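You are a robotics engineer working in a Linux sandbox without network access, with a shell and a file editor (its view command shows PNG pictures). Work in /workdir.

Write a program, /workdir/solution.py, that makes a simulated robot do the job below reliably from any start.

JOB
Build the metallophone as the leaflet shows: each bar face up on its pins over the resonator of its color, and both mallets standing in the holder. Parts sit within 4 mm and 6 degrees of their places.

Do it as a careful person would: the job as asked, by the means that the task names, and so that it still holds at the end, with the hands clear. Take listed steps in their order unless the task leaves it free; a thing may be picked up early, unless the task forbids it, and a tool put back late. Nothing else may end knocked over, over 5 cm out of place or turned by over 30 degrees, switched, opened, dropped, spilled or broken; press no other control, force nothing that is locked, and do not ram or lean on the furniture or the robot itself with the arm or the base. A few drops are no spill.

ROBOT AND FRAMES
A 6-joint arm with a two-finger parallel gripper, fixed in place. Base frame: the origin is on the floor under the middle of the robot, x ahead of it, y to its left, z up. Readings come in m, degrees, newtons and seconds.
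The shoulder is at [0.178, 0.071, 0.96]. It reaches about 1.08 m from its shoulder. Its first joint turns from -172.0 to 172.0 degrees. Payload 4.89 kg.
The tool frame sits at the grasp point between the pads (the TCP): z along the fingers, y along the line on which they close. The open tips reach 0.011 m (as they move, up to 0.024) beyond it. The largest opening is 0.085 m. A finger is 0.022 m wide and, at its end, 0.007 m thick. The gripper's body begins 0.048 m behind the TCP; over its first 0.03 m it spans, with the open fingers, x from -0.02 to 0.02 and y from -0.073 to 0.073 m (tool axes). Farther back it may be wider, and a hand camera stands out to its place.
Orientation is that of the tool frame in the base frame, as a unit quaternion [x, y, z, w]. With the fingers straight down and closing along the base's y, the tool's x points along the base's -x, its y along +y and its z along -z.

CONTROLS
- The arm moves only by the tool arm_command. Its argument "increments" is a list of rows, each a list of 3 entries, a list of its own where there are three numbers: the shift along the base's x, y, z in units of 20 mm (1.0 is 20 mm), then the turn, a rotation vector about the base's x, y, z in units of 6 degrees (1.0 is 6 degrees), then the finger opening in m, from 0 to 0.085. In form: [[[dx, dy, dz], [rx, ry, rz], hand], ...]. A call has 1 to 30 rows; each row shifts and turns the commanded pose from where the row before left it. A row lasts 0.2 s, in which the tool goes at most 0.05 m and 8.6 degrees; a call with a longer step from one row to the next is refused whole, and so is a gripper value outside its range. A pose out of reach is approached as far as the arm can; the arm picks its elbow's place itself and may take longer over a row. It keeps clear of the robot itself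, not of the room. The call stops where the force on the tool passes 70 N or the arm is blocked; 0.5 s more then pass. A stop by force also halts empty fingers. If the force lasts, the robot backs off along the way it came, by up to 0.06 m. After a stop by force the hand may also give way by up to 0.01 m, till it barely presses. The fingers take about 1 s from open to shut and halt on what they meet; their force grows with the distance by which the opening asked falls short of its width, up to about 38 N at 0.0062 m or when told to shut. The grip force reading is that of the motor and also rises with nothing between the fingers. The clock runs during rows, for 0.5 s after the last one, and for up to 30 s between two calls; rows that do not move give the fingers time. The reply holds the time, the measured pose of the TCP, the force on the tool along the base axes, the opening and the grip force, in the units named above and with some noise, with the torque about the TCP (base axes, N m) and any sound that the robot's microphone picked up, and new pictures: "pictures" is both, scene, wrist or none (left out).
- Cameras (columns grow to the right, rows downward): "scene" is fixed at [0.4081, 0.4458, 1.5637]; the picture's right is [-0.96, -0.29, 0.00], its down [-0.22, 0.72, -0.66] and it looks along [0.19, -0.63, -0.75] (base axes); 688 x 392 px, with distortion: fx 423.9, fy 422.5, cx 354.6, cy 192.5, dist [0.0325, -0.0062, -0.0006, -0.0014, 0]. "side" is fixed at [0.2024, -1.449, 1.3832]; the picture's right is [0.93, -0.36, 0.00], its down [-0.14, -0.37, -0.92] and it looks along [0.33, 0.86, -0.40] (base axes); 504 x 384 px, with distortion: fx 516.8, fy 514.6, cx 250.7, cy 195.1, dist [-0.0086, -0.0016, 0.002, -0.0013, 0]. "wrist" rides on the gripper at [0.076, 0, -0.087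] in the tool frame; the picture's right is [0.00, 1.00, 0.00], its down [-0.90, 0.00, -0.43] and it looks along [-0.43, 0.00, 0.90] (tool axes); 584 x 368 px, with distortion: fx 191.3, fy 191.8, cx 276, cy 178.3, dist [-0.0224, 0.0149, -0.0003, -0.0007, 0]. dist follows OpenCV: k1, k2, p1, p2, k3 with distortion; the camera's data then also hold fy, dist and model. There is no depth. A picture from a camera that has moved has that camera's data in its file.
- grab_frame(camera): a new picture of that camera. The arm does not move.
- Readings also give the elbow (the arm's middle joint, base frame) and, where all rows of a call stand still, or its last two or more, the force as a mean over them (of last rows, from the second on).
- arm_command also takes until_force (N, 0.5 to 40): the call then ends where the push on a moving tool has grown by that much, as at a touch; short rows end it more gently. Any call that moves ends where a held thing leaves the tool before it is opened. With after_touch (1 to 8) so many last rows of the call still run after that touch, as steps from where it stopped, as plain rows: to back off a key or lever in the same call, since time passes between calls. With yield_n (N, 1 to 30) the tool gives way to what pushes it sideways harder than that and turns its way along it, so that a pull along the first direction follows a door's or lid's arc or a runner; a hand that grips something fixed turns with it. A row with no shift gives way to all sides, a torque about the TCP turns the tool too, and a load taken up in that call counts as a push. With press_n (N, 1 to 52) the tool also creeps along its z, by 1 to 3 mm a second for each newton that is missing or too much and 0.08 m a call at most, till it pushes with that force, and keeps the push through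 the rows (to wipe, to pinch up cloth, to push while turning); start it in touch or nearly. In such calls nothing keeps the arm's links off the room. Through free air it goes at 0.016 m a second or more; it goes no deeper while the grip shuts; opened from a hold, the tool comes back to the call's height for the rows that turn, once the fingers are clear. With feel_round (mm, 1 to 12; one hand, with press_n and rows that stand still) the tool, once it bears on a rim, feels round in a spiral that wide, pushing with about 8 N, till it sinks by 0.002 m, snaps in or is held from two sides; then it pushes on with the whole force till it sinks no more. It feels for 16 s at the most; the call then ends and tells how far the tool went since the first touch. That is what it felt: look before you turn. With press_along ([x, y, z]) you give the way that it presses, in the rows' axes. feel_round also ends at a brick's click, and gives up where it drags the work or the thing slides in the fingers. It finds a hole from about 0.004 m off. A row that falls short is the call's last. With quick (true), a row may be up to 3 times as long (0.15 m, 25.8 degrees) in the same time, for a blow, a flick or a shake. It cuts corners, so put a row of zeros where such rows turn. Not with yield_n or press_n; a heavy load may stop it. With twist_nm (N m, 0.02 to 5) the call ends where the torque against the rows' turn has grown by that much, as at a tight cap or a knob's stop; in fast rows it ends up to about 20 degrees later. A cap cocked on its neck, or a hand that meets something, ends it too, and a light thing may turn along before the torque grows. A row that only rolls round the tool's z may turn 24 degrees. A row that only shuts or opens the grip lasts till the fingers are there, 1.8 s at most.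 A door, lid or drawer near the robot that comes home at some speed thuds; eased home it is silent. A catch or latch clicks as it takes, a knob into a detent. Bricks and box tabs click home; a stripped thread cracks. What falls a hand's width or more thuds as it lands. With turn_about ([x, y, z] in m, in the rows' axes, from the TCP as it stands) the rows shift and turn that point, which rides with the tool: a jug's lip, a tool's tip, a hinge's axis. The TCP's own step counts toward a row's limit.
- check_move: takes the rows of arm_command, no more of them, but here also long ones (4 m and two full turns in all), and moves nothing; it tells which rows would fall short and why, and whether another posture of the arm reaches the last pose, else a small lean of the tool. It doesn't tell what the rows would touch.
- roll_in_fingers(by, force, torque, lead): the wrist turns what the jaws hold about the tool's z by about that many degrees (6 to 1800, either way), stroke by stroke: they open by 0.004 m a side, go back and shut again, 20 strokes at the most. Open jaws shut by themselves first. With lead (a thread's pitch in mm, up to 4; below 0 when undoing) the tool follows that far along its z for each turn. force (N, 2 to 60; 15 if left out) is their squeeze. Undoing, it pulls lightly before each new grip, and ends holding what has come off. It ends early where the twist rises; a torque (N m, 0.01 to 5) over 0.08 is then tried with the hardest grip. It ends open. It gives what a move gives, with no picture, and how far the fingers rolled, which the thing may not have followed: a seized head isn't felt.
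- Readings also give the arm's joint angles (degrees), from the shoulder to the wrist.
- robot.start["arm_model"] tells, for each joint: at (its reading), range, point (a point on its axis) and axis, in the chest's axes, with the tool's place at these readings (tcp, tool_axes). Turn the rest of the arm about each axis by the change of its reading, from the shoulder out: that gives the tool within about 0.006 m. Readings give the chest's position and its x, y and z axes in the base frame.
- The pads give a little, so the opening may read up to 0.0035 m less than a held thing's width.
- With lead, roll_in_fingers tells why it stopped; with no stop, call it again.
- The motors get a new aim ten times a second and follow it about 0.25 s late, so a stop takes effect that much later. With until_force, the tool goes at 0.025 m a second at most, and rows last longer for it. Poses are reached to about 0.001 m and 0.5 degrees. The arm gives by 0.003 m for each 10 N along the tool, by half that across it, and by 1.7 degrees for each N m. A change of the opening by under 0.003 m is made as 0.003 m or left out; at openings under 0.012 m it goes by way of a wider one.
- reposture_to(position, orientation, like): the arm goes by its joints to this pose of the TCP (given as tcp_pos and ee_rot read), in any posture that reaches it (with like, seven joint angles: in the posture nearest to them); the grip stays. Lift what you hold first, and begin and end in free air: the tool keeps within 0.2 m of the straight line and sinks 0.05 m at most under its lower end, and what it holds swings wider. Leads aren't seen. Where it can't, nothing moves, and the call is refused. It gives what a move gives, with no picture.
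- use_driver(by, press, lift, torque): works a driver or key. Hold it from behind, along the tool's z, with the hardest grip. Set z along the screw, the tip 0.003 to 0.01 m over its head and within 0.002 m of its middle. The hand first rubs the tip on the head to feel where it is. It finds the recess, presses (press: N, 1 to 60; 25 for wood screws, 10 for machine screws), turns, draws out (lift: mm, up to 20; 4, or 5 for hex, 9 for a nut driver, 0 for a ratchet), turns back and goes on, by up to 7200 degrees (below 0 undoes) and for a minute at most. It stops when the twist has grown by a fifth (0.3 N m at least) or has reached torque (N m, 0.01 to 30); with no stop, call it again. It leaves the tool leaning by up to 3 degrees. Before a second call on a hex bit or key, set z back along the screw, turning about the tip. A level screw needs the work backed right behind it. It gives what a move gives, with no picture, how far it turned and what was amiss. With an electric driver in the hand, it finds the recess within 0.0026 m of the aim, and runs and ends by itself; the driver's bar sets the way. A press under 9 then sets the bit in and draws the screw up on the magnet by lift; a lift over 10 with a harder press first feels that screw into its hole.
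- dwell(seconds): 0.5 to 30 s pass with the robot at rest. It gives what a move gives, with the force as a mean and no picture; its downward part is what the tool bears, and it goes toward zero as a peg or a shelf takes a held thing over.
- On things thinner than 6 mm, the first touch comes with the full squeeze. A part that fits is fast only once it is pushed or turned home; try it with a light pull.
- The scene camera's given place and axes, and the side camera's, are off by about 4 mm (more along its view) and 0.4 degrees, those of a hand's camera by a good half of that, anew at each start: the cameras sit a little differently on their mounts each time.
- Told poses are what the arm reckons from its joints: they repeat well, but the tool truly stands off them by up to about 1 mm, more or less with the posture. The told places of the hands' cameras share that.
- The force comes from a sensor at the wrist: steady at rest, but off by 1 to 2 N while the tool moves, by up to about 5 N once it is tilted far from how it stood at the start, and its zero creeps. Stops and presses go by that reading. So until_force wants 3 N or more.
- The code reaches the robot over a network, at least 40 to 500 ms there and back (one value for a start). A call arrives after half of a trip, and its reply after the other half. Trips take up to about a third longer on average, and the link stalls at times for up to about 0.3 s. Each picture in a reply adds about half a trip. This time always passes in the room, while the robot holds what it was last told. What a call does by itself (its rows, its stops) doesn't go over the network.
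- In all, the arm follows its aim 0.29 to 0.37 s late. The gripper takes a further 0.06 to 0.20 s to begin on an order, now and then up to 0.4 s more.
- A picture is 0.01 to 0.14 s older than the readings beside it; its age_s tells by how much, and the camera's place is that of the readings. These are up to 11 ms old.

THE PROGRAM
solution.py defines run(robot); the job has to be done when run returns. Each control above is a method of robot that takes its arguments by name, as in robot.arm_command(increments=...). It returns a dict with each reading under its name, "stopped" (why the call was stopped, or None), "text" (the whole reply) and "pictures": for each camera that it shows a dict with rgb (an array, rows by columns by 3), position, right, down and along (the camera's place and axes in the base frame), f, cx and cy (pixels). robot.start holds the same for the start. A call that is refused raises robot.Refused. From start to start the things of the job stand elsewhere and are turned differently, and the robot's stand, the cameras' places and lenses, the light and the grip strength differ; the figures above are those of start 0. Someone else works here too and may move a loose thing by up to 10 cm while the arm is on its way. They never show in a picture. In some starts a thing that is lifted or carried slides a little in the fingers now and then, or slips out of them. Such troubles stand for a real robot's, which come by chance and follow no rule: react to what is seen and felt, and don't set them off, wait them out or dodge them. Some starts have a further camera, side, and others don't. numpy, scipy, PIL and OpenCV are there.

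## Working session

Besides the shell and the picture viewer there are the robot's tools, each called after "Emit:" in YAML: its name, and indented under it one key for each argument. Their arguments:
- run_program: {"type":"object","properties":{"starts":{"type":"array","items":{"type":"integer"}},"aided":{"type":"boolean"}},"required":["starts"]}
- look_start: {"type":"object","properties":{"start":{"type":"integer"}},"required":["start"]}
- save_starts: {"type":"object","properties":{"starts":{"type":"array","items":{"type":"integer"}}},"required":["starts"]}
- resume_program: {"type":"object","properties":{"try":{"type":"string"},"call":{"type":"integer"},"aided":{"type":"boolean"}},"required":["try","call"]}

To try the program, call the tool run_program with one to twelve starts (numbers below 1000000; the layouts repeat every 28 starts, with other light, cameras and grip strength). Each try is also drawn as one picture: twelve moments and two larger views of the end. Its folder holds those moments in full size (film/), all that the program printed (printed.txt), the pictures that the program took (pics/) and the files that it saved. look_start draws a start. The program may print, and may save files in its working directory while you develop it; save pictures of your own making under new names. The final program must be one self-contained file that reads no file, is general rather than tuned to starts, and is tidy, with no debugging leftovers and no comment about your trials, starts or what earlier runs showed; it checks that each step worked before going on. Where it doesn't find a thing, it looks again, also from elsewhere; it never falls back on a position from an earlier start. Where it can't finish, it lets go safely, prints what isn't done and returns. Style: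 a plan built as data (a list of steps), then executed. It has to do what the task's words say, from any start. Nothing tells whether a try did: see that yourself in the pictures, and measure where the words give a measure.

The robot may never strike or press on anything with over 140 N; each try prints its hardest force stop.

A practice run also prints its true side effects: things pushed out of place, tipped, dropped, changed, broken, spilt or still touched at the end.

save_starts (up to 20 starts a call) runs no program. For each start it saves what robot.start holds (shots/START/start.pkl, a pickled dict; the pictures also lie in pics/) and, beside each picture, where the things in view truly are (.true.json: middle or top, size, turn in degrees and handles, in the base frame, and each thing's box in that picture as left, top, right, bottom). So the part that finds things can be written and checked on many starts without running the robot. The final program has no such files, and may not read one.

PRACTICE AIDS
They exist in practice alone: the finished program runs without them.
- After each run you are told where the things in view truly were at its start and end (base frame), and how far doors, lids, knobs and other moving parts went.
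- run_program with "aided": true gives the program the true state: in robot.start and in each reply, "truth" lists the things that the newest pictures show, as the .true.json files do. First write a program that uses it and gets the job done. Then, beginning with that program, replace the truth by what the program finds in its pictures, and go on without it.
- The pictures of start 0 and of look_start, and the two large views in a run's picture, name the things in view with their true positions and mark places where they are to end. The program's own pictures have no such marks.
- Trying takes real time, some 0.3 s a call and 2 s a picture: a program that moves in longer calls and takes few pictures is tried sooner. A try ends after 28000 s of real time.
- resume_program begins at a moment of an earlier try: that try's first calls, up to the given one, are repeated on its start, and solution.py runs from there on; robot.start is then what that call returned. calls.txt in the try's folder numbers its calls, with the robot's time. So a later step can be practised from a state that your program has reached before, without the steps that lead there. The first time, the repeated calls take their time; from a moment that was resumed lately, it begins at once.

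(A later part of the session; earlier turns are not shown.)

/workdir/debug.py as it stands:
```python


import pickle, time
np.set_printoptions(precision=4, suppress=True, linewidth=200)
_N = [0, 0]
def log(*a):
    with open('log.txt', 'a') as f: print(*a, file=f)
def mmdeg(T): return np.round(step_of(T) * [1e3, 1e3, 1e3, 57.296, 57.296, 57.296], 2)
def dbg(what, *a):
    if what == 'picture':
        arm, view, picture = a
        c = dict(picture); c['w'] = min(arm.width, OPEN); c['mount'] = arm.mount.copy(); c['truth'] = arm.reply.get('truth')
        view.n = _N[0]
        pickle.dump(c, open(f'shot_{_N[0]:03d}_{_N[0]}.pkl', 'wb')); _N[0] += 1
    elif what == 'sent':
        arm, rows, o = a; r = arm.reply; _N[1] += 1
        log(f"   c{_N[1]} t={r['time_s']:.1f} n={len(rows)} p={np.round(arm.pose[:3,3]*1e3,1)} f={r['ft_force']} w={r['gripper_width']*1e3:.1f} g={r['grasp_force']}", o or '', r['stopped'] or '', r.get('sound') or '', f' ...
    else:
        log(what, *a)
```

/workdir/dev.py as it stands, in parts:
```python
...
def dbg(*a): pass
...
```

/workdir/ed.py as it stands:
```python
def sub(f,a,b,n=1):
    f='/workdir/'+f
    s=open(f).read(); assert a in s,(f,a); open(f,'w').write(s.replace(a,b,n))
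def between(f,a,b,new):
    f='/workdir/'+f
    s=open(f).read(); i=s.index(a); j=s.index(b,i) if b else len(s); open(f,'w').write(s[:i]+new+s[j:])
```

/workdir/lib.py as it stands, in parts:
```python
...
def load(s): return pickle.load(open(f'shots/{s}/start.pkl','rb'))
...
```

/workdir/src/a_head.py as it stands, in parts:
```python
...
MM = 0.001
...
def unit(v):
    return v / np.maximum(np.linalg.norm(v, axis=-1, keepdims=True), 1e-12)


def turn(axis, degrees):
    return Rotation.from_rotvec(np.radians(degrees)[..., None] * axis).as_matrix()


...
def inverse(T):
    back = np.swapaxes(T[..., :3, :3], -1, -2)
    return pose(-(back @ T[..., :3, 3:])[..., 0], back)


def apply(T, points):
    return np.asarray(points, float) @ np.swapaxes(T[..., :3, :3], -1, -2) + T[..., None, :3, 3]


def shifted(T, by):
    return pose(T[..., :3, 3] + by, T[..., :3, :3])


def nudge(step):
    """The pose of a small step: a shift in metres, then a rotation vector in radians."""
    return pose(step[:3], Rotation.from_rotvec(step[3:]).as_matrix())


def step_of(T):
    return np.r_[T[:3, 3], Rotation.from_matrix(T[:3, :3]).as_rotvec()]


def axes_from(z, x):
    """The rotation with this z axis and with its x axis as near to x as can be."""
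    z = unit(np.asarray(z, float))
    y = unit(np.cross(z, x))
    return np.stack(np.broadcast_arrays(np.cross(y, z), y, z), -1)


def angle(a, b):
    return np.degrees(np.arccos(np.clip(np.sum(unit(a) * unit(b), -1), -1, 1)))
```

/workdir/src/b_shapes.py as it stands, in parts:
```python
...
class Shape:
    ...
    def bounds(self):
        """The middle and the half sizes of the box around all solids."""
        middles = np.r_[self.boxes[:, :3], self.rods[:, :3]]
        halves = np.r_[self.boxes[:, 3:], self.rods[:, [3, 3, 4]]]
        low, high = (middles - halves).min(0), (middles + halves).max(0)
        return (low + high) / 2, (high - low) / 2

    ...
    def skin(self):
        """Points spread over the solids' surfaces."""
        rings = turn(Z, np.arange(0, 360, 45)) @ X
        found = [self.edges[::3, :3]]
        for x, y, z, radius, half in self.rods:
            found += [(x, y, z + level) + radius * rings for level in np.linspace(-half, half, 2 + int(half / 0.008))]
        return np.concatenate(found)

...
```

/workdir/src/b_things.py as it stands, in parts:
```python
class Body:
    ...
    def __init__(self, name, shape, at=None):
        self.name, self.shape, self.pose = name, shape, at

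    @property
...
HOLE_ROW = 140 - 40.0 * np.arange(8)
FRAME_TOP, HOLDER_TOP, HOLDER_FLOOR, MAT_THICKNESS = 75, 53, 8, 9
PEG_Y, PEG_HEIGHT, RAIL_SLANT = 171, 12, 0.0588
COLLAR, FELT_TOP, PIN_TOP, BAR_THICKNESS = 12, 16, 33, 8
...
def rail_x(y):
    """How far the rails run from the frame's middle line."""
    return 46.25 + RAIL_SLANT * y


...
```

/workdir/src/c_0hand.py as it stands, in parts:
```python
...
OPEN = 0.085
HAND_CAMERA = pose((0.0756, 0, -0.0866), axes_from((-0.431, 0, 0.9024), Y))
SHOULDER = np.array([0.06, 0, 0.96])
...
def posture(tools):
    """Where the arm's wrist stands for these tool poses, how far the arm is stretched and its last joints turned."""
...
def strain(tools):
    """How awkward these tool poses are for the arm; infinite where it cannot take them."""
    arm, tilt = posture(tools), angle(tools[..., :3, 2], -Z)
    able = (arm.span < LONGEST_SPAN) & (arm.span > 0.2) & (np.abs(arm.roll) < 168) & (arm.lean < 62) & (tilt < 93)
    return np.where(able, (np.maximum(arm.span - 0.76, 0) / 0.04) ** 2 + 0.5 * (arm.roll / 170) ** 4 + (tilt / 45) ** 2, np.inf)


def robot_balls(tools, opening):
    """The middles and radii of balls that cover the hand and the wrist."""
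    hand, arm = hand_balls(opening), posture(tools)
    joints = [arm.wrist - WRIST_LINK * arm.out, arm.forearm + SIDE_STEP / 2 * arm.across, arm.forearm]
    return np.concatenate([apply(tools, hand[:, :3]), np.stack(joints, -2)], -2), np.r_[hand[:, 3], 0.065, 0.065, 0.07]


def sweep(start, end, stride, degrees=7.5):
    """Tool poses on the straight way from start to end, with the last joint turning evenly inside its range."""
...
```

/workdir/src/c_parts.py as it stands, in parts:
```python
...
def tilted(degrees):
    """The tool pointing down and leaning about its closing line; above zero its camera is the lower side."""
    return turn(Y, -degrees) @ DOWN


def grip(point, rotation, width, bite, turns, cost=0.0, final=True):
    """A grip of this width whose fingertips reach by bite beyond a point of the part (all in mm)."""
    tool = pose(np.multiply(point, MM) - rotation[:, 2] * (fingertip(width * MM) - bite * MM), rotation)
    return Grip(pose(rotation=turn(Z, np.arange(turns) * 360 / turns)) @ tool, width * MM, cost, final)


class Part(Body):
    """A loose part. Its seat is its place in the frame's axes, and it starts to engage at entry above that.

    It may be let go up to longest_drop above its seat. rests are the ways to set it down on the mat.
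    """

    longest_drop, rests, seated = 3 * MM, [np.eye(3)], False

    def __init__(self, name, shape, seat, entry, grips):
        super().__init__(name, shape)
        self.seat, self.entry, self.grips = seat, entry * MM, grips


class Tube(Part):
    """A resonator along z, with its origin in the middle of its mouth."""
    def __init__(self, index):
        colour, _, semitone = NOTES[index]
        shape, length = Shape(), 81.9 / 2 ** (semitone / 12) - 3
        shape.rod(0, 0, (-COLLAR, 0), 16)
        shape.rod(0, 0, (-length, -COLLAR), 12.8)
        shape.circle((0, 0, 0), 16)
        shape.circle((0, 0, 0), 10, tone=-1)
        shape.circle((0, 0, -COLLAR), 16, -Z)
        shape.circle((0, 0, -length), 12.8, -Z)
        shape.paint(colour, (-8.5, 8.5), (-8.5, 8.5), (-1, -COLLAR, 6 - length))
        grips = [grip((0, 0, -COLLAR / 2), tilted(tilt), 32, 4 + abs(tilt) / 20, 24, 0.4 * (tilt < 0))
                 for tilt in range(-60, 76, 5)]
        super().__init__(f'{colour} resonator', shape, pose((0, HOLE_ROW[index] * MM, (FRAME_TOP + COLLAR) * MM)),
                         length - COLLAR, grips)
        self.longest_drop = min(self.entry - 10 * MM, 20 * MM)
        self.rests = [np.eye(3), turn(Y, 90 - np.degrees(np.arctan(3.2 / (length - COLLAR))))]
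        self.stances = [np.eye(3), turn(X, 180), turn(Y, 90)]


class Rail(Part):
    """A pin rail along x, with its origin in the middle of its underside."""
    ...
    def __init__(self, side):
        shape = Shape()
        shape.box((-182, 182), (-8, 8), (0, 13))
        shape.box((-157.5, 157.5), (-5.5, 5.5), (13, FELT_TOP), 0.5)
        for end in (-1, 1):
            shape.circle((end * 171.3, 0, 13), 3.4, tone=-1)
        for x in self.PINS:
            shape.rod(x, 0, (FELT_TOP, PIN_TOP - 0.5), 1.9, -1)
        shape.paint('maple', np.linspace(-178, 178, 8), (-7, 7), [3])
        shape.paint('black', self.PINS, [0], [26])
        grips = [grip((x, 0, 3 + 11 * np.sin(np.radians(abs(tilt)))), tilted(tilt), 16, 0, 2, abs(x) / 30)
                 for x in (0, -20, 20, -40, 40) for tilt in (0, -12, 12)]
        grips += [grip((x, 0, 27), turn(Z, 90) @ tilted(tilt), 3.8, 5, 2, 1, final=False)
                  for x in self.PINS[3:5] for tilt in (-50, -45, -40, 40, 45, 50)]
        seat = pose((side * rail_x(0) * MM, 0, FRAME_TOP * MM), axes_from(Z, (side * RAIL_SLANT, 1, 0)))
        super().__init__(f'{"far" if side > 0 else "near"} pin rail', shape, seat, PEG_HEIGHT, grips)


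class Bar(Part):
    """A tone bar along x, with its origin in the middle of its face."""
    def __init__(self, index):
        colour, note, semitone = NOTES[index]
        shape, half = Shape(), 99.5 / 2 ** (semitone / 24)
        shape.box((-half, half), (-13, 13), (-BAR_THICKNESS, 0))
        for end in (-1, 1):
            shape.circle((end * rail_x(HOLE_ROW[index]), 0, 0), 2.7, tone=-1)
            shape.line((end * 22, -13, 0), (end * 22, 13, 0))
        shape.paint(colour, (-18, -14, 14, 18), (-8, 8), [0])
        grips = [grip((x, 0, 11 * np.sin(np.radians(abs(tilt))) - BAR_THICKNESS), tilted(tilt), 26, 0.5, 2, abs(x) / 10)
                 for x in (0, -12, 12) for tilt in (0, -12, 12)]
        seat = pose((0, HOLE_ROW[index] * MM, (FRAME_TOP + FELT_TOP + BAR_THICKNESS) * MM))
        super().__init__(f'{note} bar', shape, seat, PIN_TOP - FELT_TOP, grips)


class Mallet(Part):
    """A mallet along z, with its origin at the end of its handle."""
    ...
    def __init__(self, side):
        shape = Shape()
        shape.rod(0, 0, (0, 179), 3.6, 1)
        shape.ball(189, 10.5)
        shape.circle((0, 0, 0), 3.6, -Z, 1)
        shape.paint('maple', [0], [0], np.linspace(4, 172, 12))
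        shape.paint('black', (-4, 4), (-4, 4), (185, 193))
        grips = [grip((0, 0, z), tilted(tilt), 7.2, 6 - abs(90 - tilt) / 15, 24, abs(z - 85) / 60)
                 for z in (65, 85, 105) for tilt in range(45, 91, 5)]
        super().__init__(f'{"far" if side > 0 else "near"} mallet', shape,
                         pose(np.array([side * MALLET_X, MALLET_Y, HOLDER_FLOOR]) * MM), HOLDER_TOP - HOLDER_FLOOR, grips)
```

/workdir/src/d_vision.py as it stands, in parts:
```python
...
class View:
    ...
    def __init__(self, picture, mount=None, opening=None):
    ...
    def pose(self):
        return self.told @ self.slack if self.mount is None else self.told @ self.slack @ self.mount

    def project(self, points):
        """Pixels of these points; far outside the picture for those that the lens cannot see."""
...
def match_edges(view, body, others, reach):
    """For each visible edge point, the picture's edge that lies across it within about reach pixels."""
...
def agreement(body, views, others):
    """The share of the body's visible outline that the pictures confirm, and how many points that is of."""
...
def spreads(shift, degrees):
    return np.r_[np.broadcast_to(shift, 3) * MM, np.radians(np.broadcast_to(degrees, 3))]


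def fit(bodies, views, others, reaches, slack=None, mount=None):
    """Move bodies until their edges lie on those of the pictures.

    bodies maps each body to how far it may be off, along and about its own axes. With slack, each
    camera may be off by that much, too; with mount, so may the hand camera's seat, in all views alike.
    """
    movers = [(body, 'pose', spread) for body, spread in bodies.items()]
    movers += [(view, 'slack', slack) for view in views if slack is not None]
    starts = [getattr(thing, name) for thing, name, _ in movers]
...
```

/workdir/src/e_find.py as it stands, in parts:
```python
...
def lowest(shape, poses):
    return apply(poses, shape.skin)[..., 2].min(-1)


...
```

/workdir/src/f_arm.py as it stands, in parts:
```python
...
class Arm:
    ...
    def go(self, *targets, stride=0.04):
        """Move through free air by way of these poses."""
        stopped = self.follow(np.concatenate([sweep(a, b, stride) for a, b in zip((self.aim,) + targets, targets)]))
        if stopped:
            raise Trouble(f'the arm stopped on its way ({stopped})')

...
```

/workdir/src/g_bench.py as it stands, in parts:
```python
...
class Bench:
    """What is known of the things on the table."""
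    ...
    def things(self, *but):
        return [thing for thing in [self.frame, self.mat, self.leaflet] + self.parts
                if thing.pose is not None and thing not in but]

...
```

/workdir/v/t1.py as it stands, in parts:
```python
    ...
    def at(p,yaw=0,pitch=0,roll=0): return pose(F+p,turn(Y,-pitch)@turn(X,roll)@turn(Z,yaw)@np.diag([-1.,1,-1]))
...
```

```bash
cd /workdir && python - <<'E'
from ed import *
# pivot for fits
sub('src/b_things.py',"        self.name, self.shape, self.pose = name, shape, at\n","        self.name, self.shape, self.pose = name, shape, at\n")
between('src/d_vision.py','def fit(',None,'''def fit(bodies, views, others, reaches, slack=None, mount=None, pivots=None):
    """Move bodies until their edges lie on those of the pictures.

    bodies maps each body to how far it may be off, along and about its own axes or those of its pivot.
    With slack, each camera may be off by that much, too; with mount, so may the hand camera's seat,
    in all views alike.
    """
    movers = [(body, 'pose', (pivots or {}).get(body, np.eye(4))) for body in bodies]
    movers += [(view, 'slack', np.eye(4)) for view in views if slack is not None]
    starts = [getattr(thing, name) @ pivot for thing, name, pivot in movers]
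    priors = list(bodies.values()) + [slack] * (len(movers) - len(bodies)) + ([] if mount is None else [mount])
    stiffness = 1 / np.concatenate(priors) ** 2
    for reach in reaches:
        matches = [(i, body, j, view, match_edges(view, body, others, reach))
                   for (i, body), (j, view) in product(enumerate(bodies), enumerate(views))]
        for width in (1.0 * reach, 0.6 * reach, 0.4 * reach):
            moved = [step_of(inverse(start) @ getattr(thing, name) @ pivot)
                     for (thing, name, pivot), start in zip(movers, starts)]
            moved += [] if mount is None else [step_of(views[0].mount)]
            hessian, pull = np.diag(stiffness), -stiffness * np.concatenate(moved)
            for i, body, j, view, match in matches:
                if not len(match.points):
                    continue
                points = apply(body.pose, match.points)
                pixels = view.project(points + 1e-5 * np.r_[np.zeros((1, 3)), np.eye(3)][:, None])
                error = np.sum((pixels[0] - match.targets) * match.normals, 1)
                slope = np.sum((pixels[1:] - pixels[0]) * match.normals, 2).T * 1e5
                frames = [(i, body.pose @ movers[i][2], 1)]
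                frames += [] if slack is None else [(len(bodies) + j, view.told @ view.slack, -1)]
                frames += [] if mount is None else [(len(movers), view.pose, -1)]
                rows = np.hstack([sign * np.c_[slope @ T[:3, :3], np.cross(points - T[:3, 3], slope) @ T[:3, :3]]
                                  for _, T, sign in frames])
                index = np.concatenate([6 * k + np.arange(6) for k, _, _ in frames])
                weight = match.weights * match.found / (1 + (error / width) ** 2) ** 2
                hessian[np.ix_(index, index)] += rows.T @ (rows * weight[:, None])
                pull[index] -= rows.T @ (weight * error)
            steps = np.linalg.solve(hessian, pull).reshape(-1, 6)
            for (thing, name, pivot), step in zip(movers, steps):
                setattr(thing, name, getattr(thing, name) @ pivot @ nudge(step) @ inverse(pivot))
            if mount is not None:
                views[0].mount[:] = views[0].mount @ nudge(steps[-1])


''')
sub('src/c_parts.py',"""        grips = [grip((x, 0, 11 * np.sin(np.radians(abs(tilt))) - BAR_THICKNESS), tilted(tilt), 26, 0.5, 2, abs(x) / 10)
                 for x in (0, -12, 12) for tilt in (0, -12, 12)]""","""        grips = [grip((x, 0, 11 * np.sin(np.radians(abs(tilt))) - depth), tilted(tilt), 26, 0, 2,
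                      abs(x) / 10 + (BAR_THICKNESS - depth) / 3)
                 for x in (0, -12, 12) for tilt in (0, -12, 12) for depth in (BAR_THICKNESS, 5.5)]""")
sub('src/c_parts.py',"""    def __init__(self, name, shape, seat, entry, grips):
        super().__init__(name, shape)
        self.seat, self.entry, self.grips = seat, entry * MM, grips
""","""    def __init__(self, name, shape, seat, entry, grips, keys):
        super().__init__(name, shape)
        self.seat, self.entry, self.grips, self.keys = seat, entry * MM, grips, np.array(keys) * MM
""")
sub('src/c_parts.py',"    It may be let go up to","    keys are the points that engage. It may be let go up to")
sub('src/c_parts.py',"length - COLLAR, grips)","length - COLLAR, grips, [(0, 0, -length)])")
sub('src/c_parts.py',"seat, PEG_HEIGHT, grips)","seat, PEG_HEIGHT, grips,\n                         [(-171.3, 0, 0), (171.3, 0, 0)])")
sub('src/c_parts.py',"seat, PIN_TOP - FELT_TOP, grips)","seat, PIN_TOP - FELT_TOP, grips,\n                         [(end * rail_x(HOLE_ROW[index]), 0, -BAR_THICKNESS) for end in (-1, 1)])")
sub('src/c_parts.py',"HOLDER_TOP - HOLDER_FLOOR, grips)","HOLDER_TOP - HOLDER_FLOOR,\n                         grips, [(0, 0, 0)])")
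E
cat >> src/g_bench.py <<'E'
E
python - <<'E'
s=open('/workdir/src/g_bench.py').read().rstrip('\n')+'''

    def register(self, view, loose=None, pivots=None):
        """Move the frame and all that is seated on it to where this view shows them; also fit any loose bodies."""
        built = [self.frame] + [part for part in self.parts if part.seated]
        bodies = {thing: spreads(0.01, 0.01) if thing is self.frame else spreads((0.3, 0.3, 0.1), 0.1) for thing in built}
        fit(bodies, [view], self.things(), (6, 4), slack=spreads(2, 0.3))
        fit({**bodies, **(loose or {})}, [view], self.things(), (4, 2.5, 2, 1.5), slack=spreads(1, 0.1), pivots=pivots)
        back = view.told @ view.mount @ inverse(view.pose)
        for thing in built + list(loose or {}):
            thing.pose = back @ thing.pose
        view.slack = np.eye(4)
        dbg('register', mmdeg(inverse(self.frame.pose) @ back @ self.frame.pose), np.round(agreement(self.frame, [view], self.things()), 2))  #dbg
        return agreement(self.frame, [view], self.things())[0] > 0.4

    def seat_of(self, part):
        """Where the part belongs; a bar follows the pins of the two rails."""
        seat = self.frame.pose @ part.seat
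        if isinstance(part, Bar):
            pins = np.concatenate([apply(rail.pose, np.outer(Rail.PINS * MM, X) + FELT_TOP * MM * Z)
                                   for rail in self.parts if isinstance(rail, Rail)])
            ends = np.array([pins[np.linalg.norm(pins - key, axis=1).argmin()] for key in apply(seat, part.keys)])
            seat = pose(ends.mean(0) + BAR_THICKNESS * MM * seat[:3, 2], axes_from(seat[:3, 2], ends[1] - ends[0]))
        return seat


'''
open('/workdir/src/g_bench.py','w').write(s)
E
cat > src/h_plan.py <<'E'
# ---------------------------------------------------------------- choosing grips and ways

STAND_OFF = 0.05
TRAVEL_HEIGHT = 0.1
SPARE = 7 * MM  # by how much each finger stands clear of a part that it takes or leaves

# The part is taken with grip.tools[take], and brought with grip.tools[leave] to a rest or, if that is None, its seat.
Carry = namedtuple('Carry', 'cost grip take leave rest drop')


def backed(tools, distance):
    return shifted(tools, -distance * tools[..., :3, 2])


def crowding(bench, middles, radii, obstacles):
    """A cost that grows as these sets of balls come near the obstacles or the table; infinite where they touch."""
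    gaps = [middles[..., 2] - bench.level + MAT_THICKNESS * MM]
    gaps += [obstacle.distance(middles, radii + 0.02) for obstacle in obstacles]
    gaps = (np.array(gaps) - radii).min(-1)
    return np.where(gaps.min(0) > 0.5 * MM, np.sum(np.exp(-gaps / (4 * MM)) - np.exp(-5), 0), np.inf)


def access(bench, part, at, hold, spare=SPARE):
    """For each variant of a grip, the cost of taking or leaving the part at this pose, or at each of these."""
    tools = at[..., None, :, :] @ hold.tools
    cost = strain(tools) + 0 * np.minimum(strain(shifted(backed(tools, STAND_OFF), 0.04 * Z)), 1e9)
    cost[~np.isfinite(strain(shifted(backed(tools, STAND_OFF), 0.04 * Z)))] = np.inf
    worst = np.zeros(cost.shape)
    for distance in (0, 0.012, 0.03):
        able = np.isfinite(cost + worst)
        if able.any():
            balls = robot_balls(backed(tools[able], distance), hold.width + 2 * spare)
            worst[able] = np.maximum(worst[able], crowding(bench, *balls, bench.things(part)))
    return cost + worst + hold.cost / 2


def seating(bench, part, hold):
    """For each variant of a grip, the cost of leaving the part in its seat, and how far above that it is let go."""
    drops = np.arange(1.5 * MM, part.longest_drop, 3 * MM)
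    costs = access(bench, part, shifted(bench.seat_of(part), np.outer(drops, Z)), hold, 4 * MM)
    costs += (drops[:, None] / 0.012) ** 2
    return costs.min(0), drops[costs.argmin(0)]


def resting_poses(bench, part):
    """Poses in which the part can lie free on the strip of mat in front of the frame."""
    poses = []
    for rest, yaw in product(part.rests, range(0, 360, 30)):
        rotation = bench.frame.pose[:3, :3] @ turn(Z, yaw) @ rest
        places = apply(bench.frame.pose, list(product(np.arange(-0.2, -0.07, 0.015), np.arange(-0.16, 0.17, 0.04), [0])))
        some = pose(places - rotation @ part.shape.bounds[0], rotation)
        some = shifted(some, np.outer(bench.level - lowest(part.shape, some), Z))
        points = apply(some, part.shape.skin[::3])
        room = np.min([thing.distance(points, 0.06).min(1) for thing in bench.things(part, bench.mat)], 0)
        room = np.minimum(room, 0.01 - bench.mat.distance(points * [1, 1, 0] + (bench.level - 4 * MM) * Z).max(1) * 20)
        inside = np.abs(apply(inverse(bench.mat.pose), points))[..., :2].max(1)
        room = np.min([thing.distance(points, 0.06).min(1) for thing in bench.things(part, bench.mat)], 0)
        room = np.minimum(room, 2 * (bench.mat.shape.bounds[1][1] - inside[:, 1]))
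        room[inside[:, 0] > 0.24] = 0
        if room.max() > 6 * MM:
            poses.append(some[room.argmax()])
    return np.array(poses).reshape(-1, 4, 4)


def pair(hold, at, takes, goal, leaves):
    """The cheapest pair of variants to take and to leave a part with, counting the wrist's turn between them."""
    rolls = posture(at @ hold.tools).roll[:, None] - posture(goal @ hold.tools).roll
    costs = takes[:, None] + leaves + np.abs(rolls) / 900
    return (costs.min(), hold, *np.unravel_index(costs.argmin(), costs.shape))


def choose_carry(bench, part, takes=None):
    """The cheapest way to bring the part to its seat, or to a rest from which it can be taken there."""
    takes = takes or [(hold, access(bench, part, part.pose, hold)) for hold in part.grips]
    takes = [(hold, costs) for hold, costs in takes if np.isfinite(costs).any()]
    ways = [Carry(np.inf, *[None] * 5)]
    for hold, costs in takes:
        if hold.final:
            leaves, drops = seating(bench, part, hold)
            way = pair(hold, part.pose, costs, bench.seat_of(part), leaves)
            ways.append(Carry(*way, None, drops[way[3]]))
    if takes and min(way.cost for way in ways) > 7:
        rests = resting_poses(bench, part)
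        finals = [(hold, seating(bench, part, hold)[0].min()) for hold in part.grips if hold.final]
        onward = np.min([access(bench, part, rests, hold).min(1) + cost for hold, cost in finals if cost < 5]
                        + [np.full(len(rests), 99)], 0)
        for hold, costs in takes:
            leaves = access(bench, part, shifted(rests, MM * Z), hold, 4 * MM) + onward[:, None] + 1
            for best in np.argsort(leaves.min(1))[:1]:
                ways.append(Carry(*pair(hold, part.pose, costs, rests[best], leaves[best]), rests[best], MM))
    return min(ways, key=lambda way: way.cost)


def route(bench, start, end, opening, part=None):
    """Poses to pass from start to end: up, across at the lowest height that is clear of everything, and down."""
    held = np.zeros((0, 3)) if part is None else apply(inverse(start) @ part.pose, part.shape.skin[::2])
    routes = []
    for height in np.arange(TRAVEL_HEIGHT, 0.3, 0.02):
        corners = [shifted(tool, max(bench.level + height - min(apply(tool, np.r_[held, [0.024 * Z]])[:, 2]), 0) * Z)
                   for tool in (start, end)]
        way = sweep(*corners, 0.015)
        middles, radii = robot_balls(way, opening)
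        balls = np.concatenate([middles, apply(way, held)], 1), np.r_[radii, np.zeros(len(held))] + 8 * MM
        cost = crowding(bench, *balls, bench.things(part)).max() + (0 if np.isfinite(strain(way)).all() else 50)
        routes.append((min(cost, 100) + height, corners))
        if cost < 0.3:
            break
    return min(routes, key=lambda option: option[0])[1] + [end]


def viewpoint(bench, target, yaw, tilt, distance):
    """A tool pose from which the hand's camera looks at the target, leaning outward as far as the reach needs."""
    outward = unit(np.cross(target - SHOULDER, Z))
    for extra, farther in product(range(0, 46, 9), (0, 0.04, 0.08)):
        rotation = turn(outward, extra) @ turn(Z, yaw) @ tilted(tilt)
        tool = pose(target - rotation @ (HAND_CAMERA[:3, 3] + (distance + farther) * unit(Z - 0.14 * X)), rotation)
        if np.isfinite(strain(tool)) and posture(tool).span < 0.79:
            if bench.frame.pose is None or crowding(bench, *robot_balls(tool, OPEN), bench.things()) < 0.1:
                return tool
    return None


E
python - <<'E'
from ed import *
sub('src/h_plan.py',"""    cost = strain(tools) + 0 * np.minimum(strain(shifted(backed(tools, STAND_OFF), 0.04 * Z)), 1e9)
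    cost[~np.isfinite(strain(shifted(backed(tools, STAND_OFF), 0.04 * Z)))] = np.inf
""","""    cost = np.where(np.isfinite(strain(shifted(backed(tools, STAND_OFF), 0.04 * Z))), strain(tools), np.inf)
""")
sub('src/h_plan.py',"""        room = np.min([thing.distance(points, 0.06).min(1) for thing in bench.things(part, bench.mat)], 0)
        room = np.minimum(room, 0.01 - bench.mat.distance(points * [1, 1, 0] + (bench.level - 4 * MM) * Z).max(1) * 20)
""","")
E
cat > v/p1.py <<'E'
import sys,time; sys.path.insert(0,'.')
from dev import *
import os
def mk():
    return [Tube(i) for i in range(8)]+[Rail(1),Rail(-1)]+[Bar(i) for i in range(8)]+[Mallet(1),Mallet(-1)]
def run(r):
    P,mount=pickle.load(open(f'v/fd_{r}.pkl','rb')); parts=mk(); b=Bench(parts)
    for t in [b.frame,b.mat,b.leaflet]+parts: t.pose=P.get(t.name)
    out=r+': '; t0=time.time()
    for p in parts:
        for k in range(3):
            if p.pose is None: out+=f'| {p.name} none '; break
            c=choose_carry(b,p)
            if c.grip is None: out+=f'| {p.name} INFEASIBLE '; break
            goal=b.seat_of(p) if c.rest is None else c.rest
            t1,t2=p.pose@c.grip.tools[c.take],goal@c.grip.tools[c.leave]
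            if c.cost>2.2 or k: out+=f'| {p.name[:8]} {c.cost:.1f} t{angle(t1[:3,2],-Z):.0f}>{angle(t2[:3,2],-Z):.0f} '+(f'd{c.drop*1e3:.0f} ' if c.rest is None else 'REST ')
            if c.rest is None: break
            p.pose=c.rest
        p.pose=b.seat_of(p); p.seated=True
    print(out,f'{time.time()-t0:.0f}s',flush=True)
from multiprocessing import Pool
R=[r[3:-4] for r in sorted(os.listdir('v')) if any(r.startswith('fd_'+a) for a in sys.argv[1:])]
with Pool(2) as p: p.map(run,R,1)
E
export OMP_NUM_THREADS=1 OPENBLAS_NUM_THREADS=1; time python v/p1.py 007; (python v/f3.py 006 > v/f3_006.txt 2>&1 &)
```

```text
007_start13: | white re 3.2 t48>35 d8 | far mallet INFEASIBLE | near mal 7.2 t15>2 REST | near mal 4.3 t13>75 d2  8s
007_start18: | white resonator INFEASIBLE | far mall 8.2 t15>2 REST | far mall 4.2 t13>75 d2 | near mal 6.5 t15>2 REST | near mal 4.2 t13>75 d2  9s
007_start20: | white re 4.4 t4>60 d10 | far mall 4.1 t25>70 d5 | near mal 3.5 t33>60 d2  9s
007_start23: | white re 6.0 t7>75 d10 | far mall 3.6 t33>60 d2 | near mal 3.3 t25>65 d2  9s
007_start38: | far mall 8.8 t15>2 REST | far mall 5.0 t8>80 d5 | near mal 5.8 t18>80 d5  9s
007_start9: | G bar INFEASIBLE | far mall 6.6 t30>2 REST | far mall 3.6 t28>60 d2 | near mal 5.7 t18>80 d5  8s
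real	0m27.242s
user	0m50.744s
sys	0m1.542s
```

```bash
cd /workdir && ls -la src v | head -80 && cat build.sh && cat v/f3_006.txt | tail -60
```

```text
src:
total 88
drwxr-xr-x 2 agent agent  4096 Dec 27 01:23 .
drwxr-xr-x 9 agent agent  4096 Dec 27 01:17 ..
-rw-r--r-- 1 agent agent  2333 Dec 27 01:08 a_head.py
-rw-r--r-- 1 agent agent  6919 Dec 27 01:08 b_shapes.py
-rw-r--r-- 1 agent agent  3480 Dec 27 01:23 b_things.py
-rw-r--r-- 1 agent agent  5087 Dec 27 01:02 c_0hand.py
-rw-r--r-- 1 agent agent  5812 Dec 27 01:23 c_parts.py
-rw-r--r-- 1 agent agent 12841 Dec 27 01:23 d_vision.py
-rw-r--r-- 1 agent agent  8704 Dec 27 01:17 e_find.py
-rw-r--r-- 1 agent agent  2871 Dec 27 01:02 f_arm.py
-rw-r--r-- 1 agent agent  4988 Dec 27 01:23 g_bench.py
-rw-r--r-- 1 agent agent  6402 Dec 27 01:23 h_plan.py

v:
total 22368
drwxr-xr-x 2 agent agent    4096 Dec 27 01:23 .
drwxr-xr-x 9 agent agent    4096 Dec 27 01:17 ..
-rw-r--r-- 1 agent agent 1342754 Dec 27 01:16 a.png
-rw-r--r-- 1 agent agent 2387111 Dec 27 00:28 b.png
-rw-r--r-- 1 agent agent 1659619 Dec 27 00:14 c.png
-rw-r--r-- 1 agent agent  363024 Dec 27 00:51 col.pkl
-rw-r--r-- 1 agent agent     893 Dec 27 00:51 col.py
-rw-r--r-- 1 agent agent     771 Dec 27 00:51 col2.py
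-rw-r--r-- 1 agent agent    1217 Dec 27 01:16 d1.py
-rw-r--r-- 1 agent agent    1024 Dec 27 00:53 f1.py
-rw-r--r-- 1 agent agent    2318 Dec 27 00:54 f2.py
-rw-r--r-- 1 agent agent    2186 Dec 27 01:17 f3.py
-rw-r--r-- 1 agent agent       0 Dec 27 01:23 f3_006.txt
-rw-r--r-- 1 agent agent    4262 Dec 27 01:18 fd_007_start13.pkl
-rw-r--r-- 1 agent agent    4262 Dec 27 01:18 fd_007_start18.pkl
-rw-r--r-- 1 agent agent    4262 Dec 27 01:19 fd_007_start20.pkl
-rw-r--r-- 1 agent agent    4262 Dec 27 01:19 fd_007_start23.pkl
-rw-r--r-- 1 agent agent    4262 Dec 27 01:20 fd_007_start38.pkl
-rw-r--r-- 1 agent agent    4262 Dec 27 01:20 fd_007_start9.pkl
-rw-r--r-- 1 agent agent    4128 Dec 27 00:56 fd_13.pkl
-rw-r--r-- 1 agent agent    4128 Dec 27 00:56 fd_14.pkl
-rw-r--r-- 1 agent agent    4128 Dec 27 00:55 fd_17.pkl
-rw-r--r-- 1 agent agent    4128 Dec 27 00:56 fd_18.pkl
-rw-r--r-- 1 agent agent    4128 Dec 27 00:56 fd_19.pkl
-rw-r--r-- 1 agent agent    4128 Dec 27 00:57 fd_22.pkl
-rw-r--r-- 1 agent agent    4128 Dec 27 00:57 fd_25.pkl
-rw-r--r-- 1 agent agent    4128 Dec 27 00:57 fd_27.pkl
-rw-r--r-- 1 agent agent    4128 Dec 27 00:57 fd_28.pkl
-rw-r--r-- 1 agent agent    4128 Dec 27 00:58 fd_29.pkl
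-rw-r--r-- 1 agent agent    4128 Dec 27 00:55 fd_3.pkl
-rw-r--r-- 1 agent agent    4128 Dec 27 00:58 fd_38.pkl
-rw-r--r-- 1 agent agent    4128 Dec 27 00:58 fd_4.pkl
-rw-r--r-- 1 agent agent    4128 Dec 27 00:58 fd_48.pkl
-rw-r--r-- 1 agent agent 3370069 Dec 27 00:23 m0.png
-rw-r--r-- 1 agent agent 3393028 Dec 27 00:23 m1.png
-rw-r--r-- 1 agent agent 3326493 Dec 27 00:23 m2.png
-rw-r--r-- 1 agent agent 3545759 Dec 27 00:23 m3.png
-rw-r--r-- 1 agent agent 3235506 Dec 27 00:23 m4.png
-rw-r--r-- 1 agent agent    3624 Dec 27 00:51 or_13.pkl
-rw-r--r-- 1 agent agent    3458 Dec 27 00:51 or_14.pkl
-rw-r--r-- 1 agent agent    3456 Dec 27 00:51 or_17.pkl
-rw-r--r-- 1 agent agent    3624 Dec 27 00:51 or_18.pkl
-rw-r--r-- 1 agent agent    3460 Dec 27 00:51 or_19.pkl
-rw-r--r-- 1 agent agent    3456 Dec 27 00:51 or_22.pkl
-rw-r--r-- 1 agent agent    3287 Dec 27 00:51 or_25.pkl
-rw-r--r-- 1 agent agent    3460 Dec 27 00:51 or_27.pkl
-rw-r--r-- 1 agent agent    3624 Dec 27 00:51 or_28.pkl
-rw-r--r-- 1 agent agent    3460 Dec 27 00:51 or_29.pkl
-rw-r--r-- 1 agent agent    3624 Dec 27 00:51 or_3.pkl
-rw-r--r-- 1 agent agent    3456 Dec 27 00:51 or_38.pkl
-rw-r--r-- 1 agent agent    3457 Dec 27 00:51 or_4.pkl
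-rw-r--r-- 1 agent agent    3624 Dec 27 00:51 or_48.pkl
-rw-r--r-- 1 agent agent    1216 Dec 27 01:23 p1.py
-rw-r--r-- 1 agent agent     246 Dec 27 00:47 sheet.py
-rw-r--r-- 1 agent agent     762 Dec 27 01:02 t1.py
#!/bin/bash
# build.sh [final] : concatenates src/*.py into solution.py; dev builds keep '#dbg' lines and append debug.py (+ $TAIL)
cd /workdir
if [ "$1" = final ]; then cat src/*.py | grep -v '#dbg$' > solution.py
else cat src/*.py debug.py $TAIL > solution.py; fi
python -m py_compile solution.py && wc -l solution.py
```

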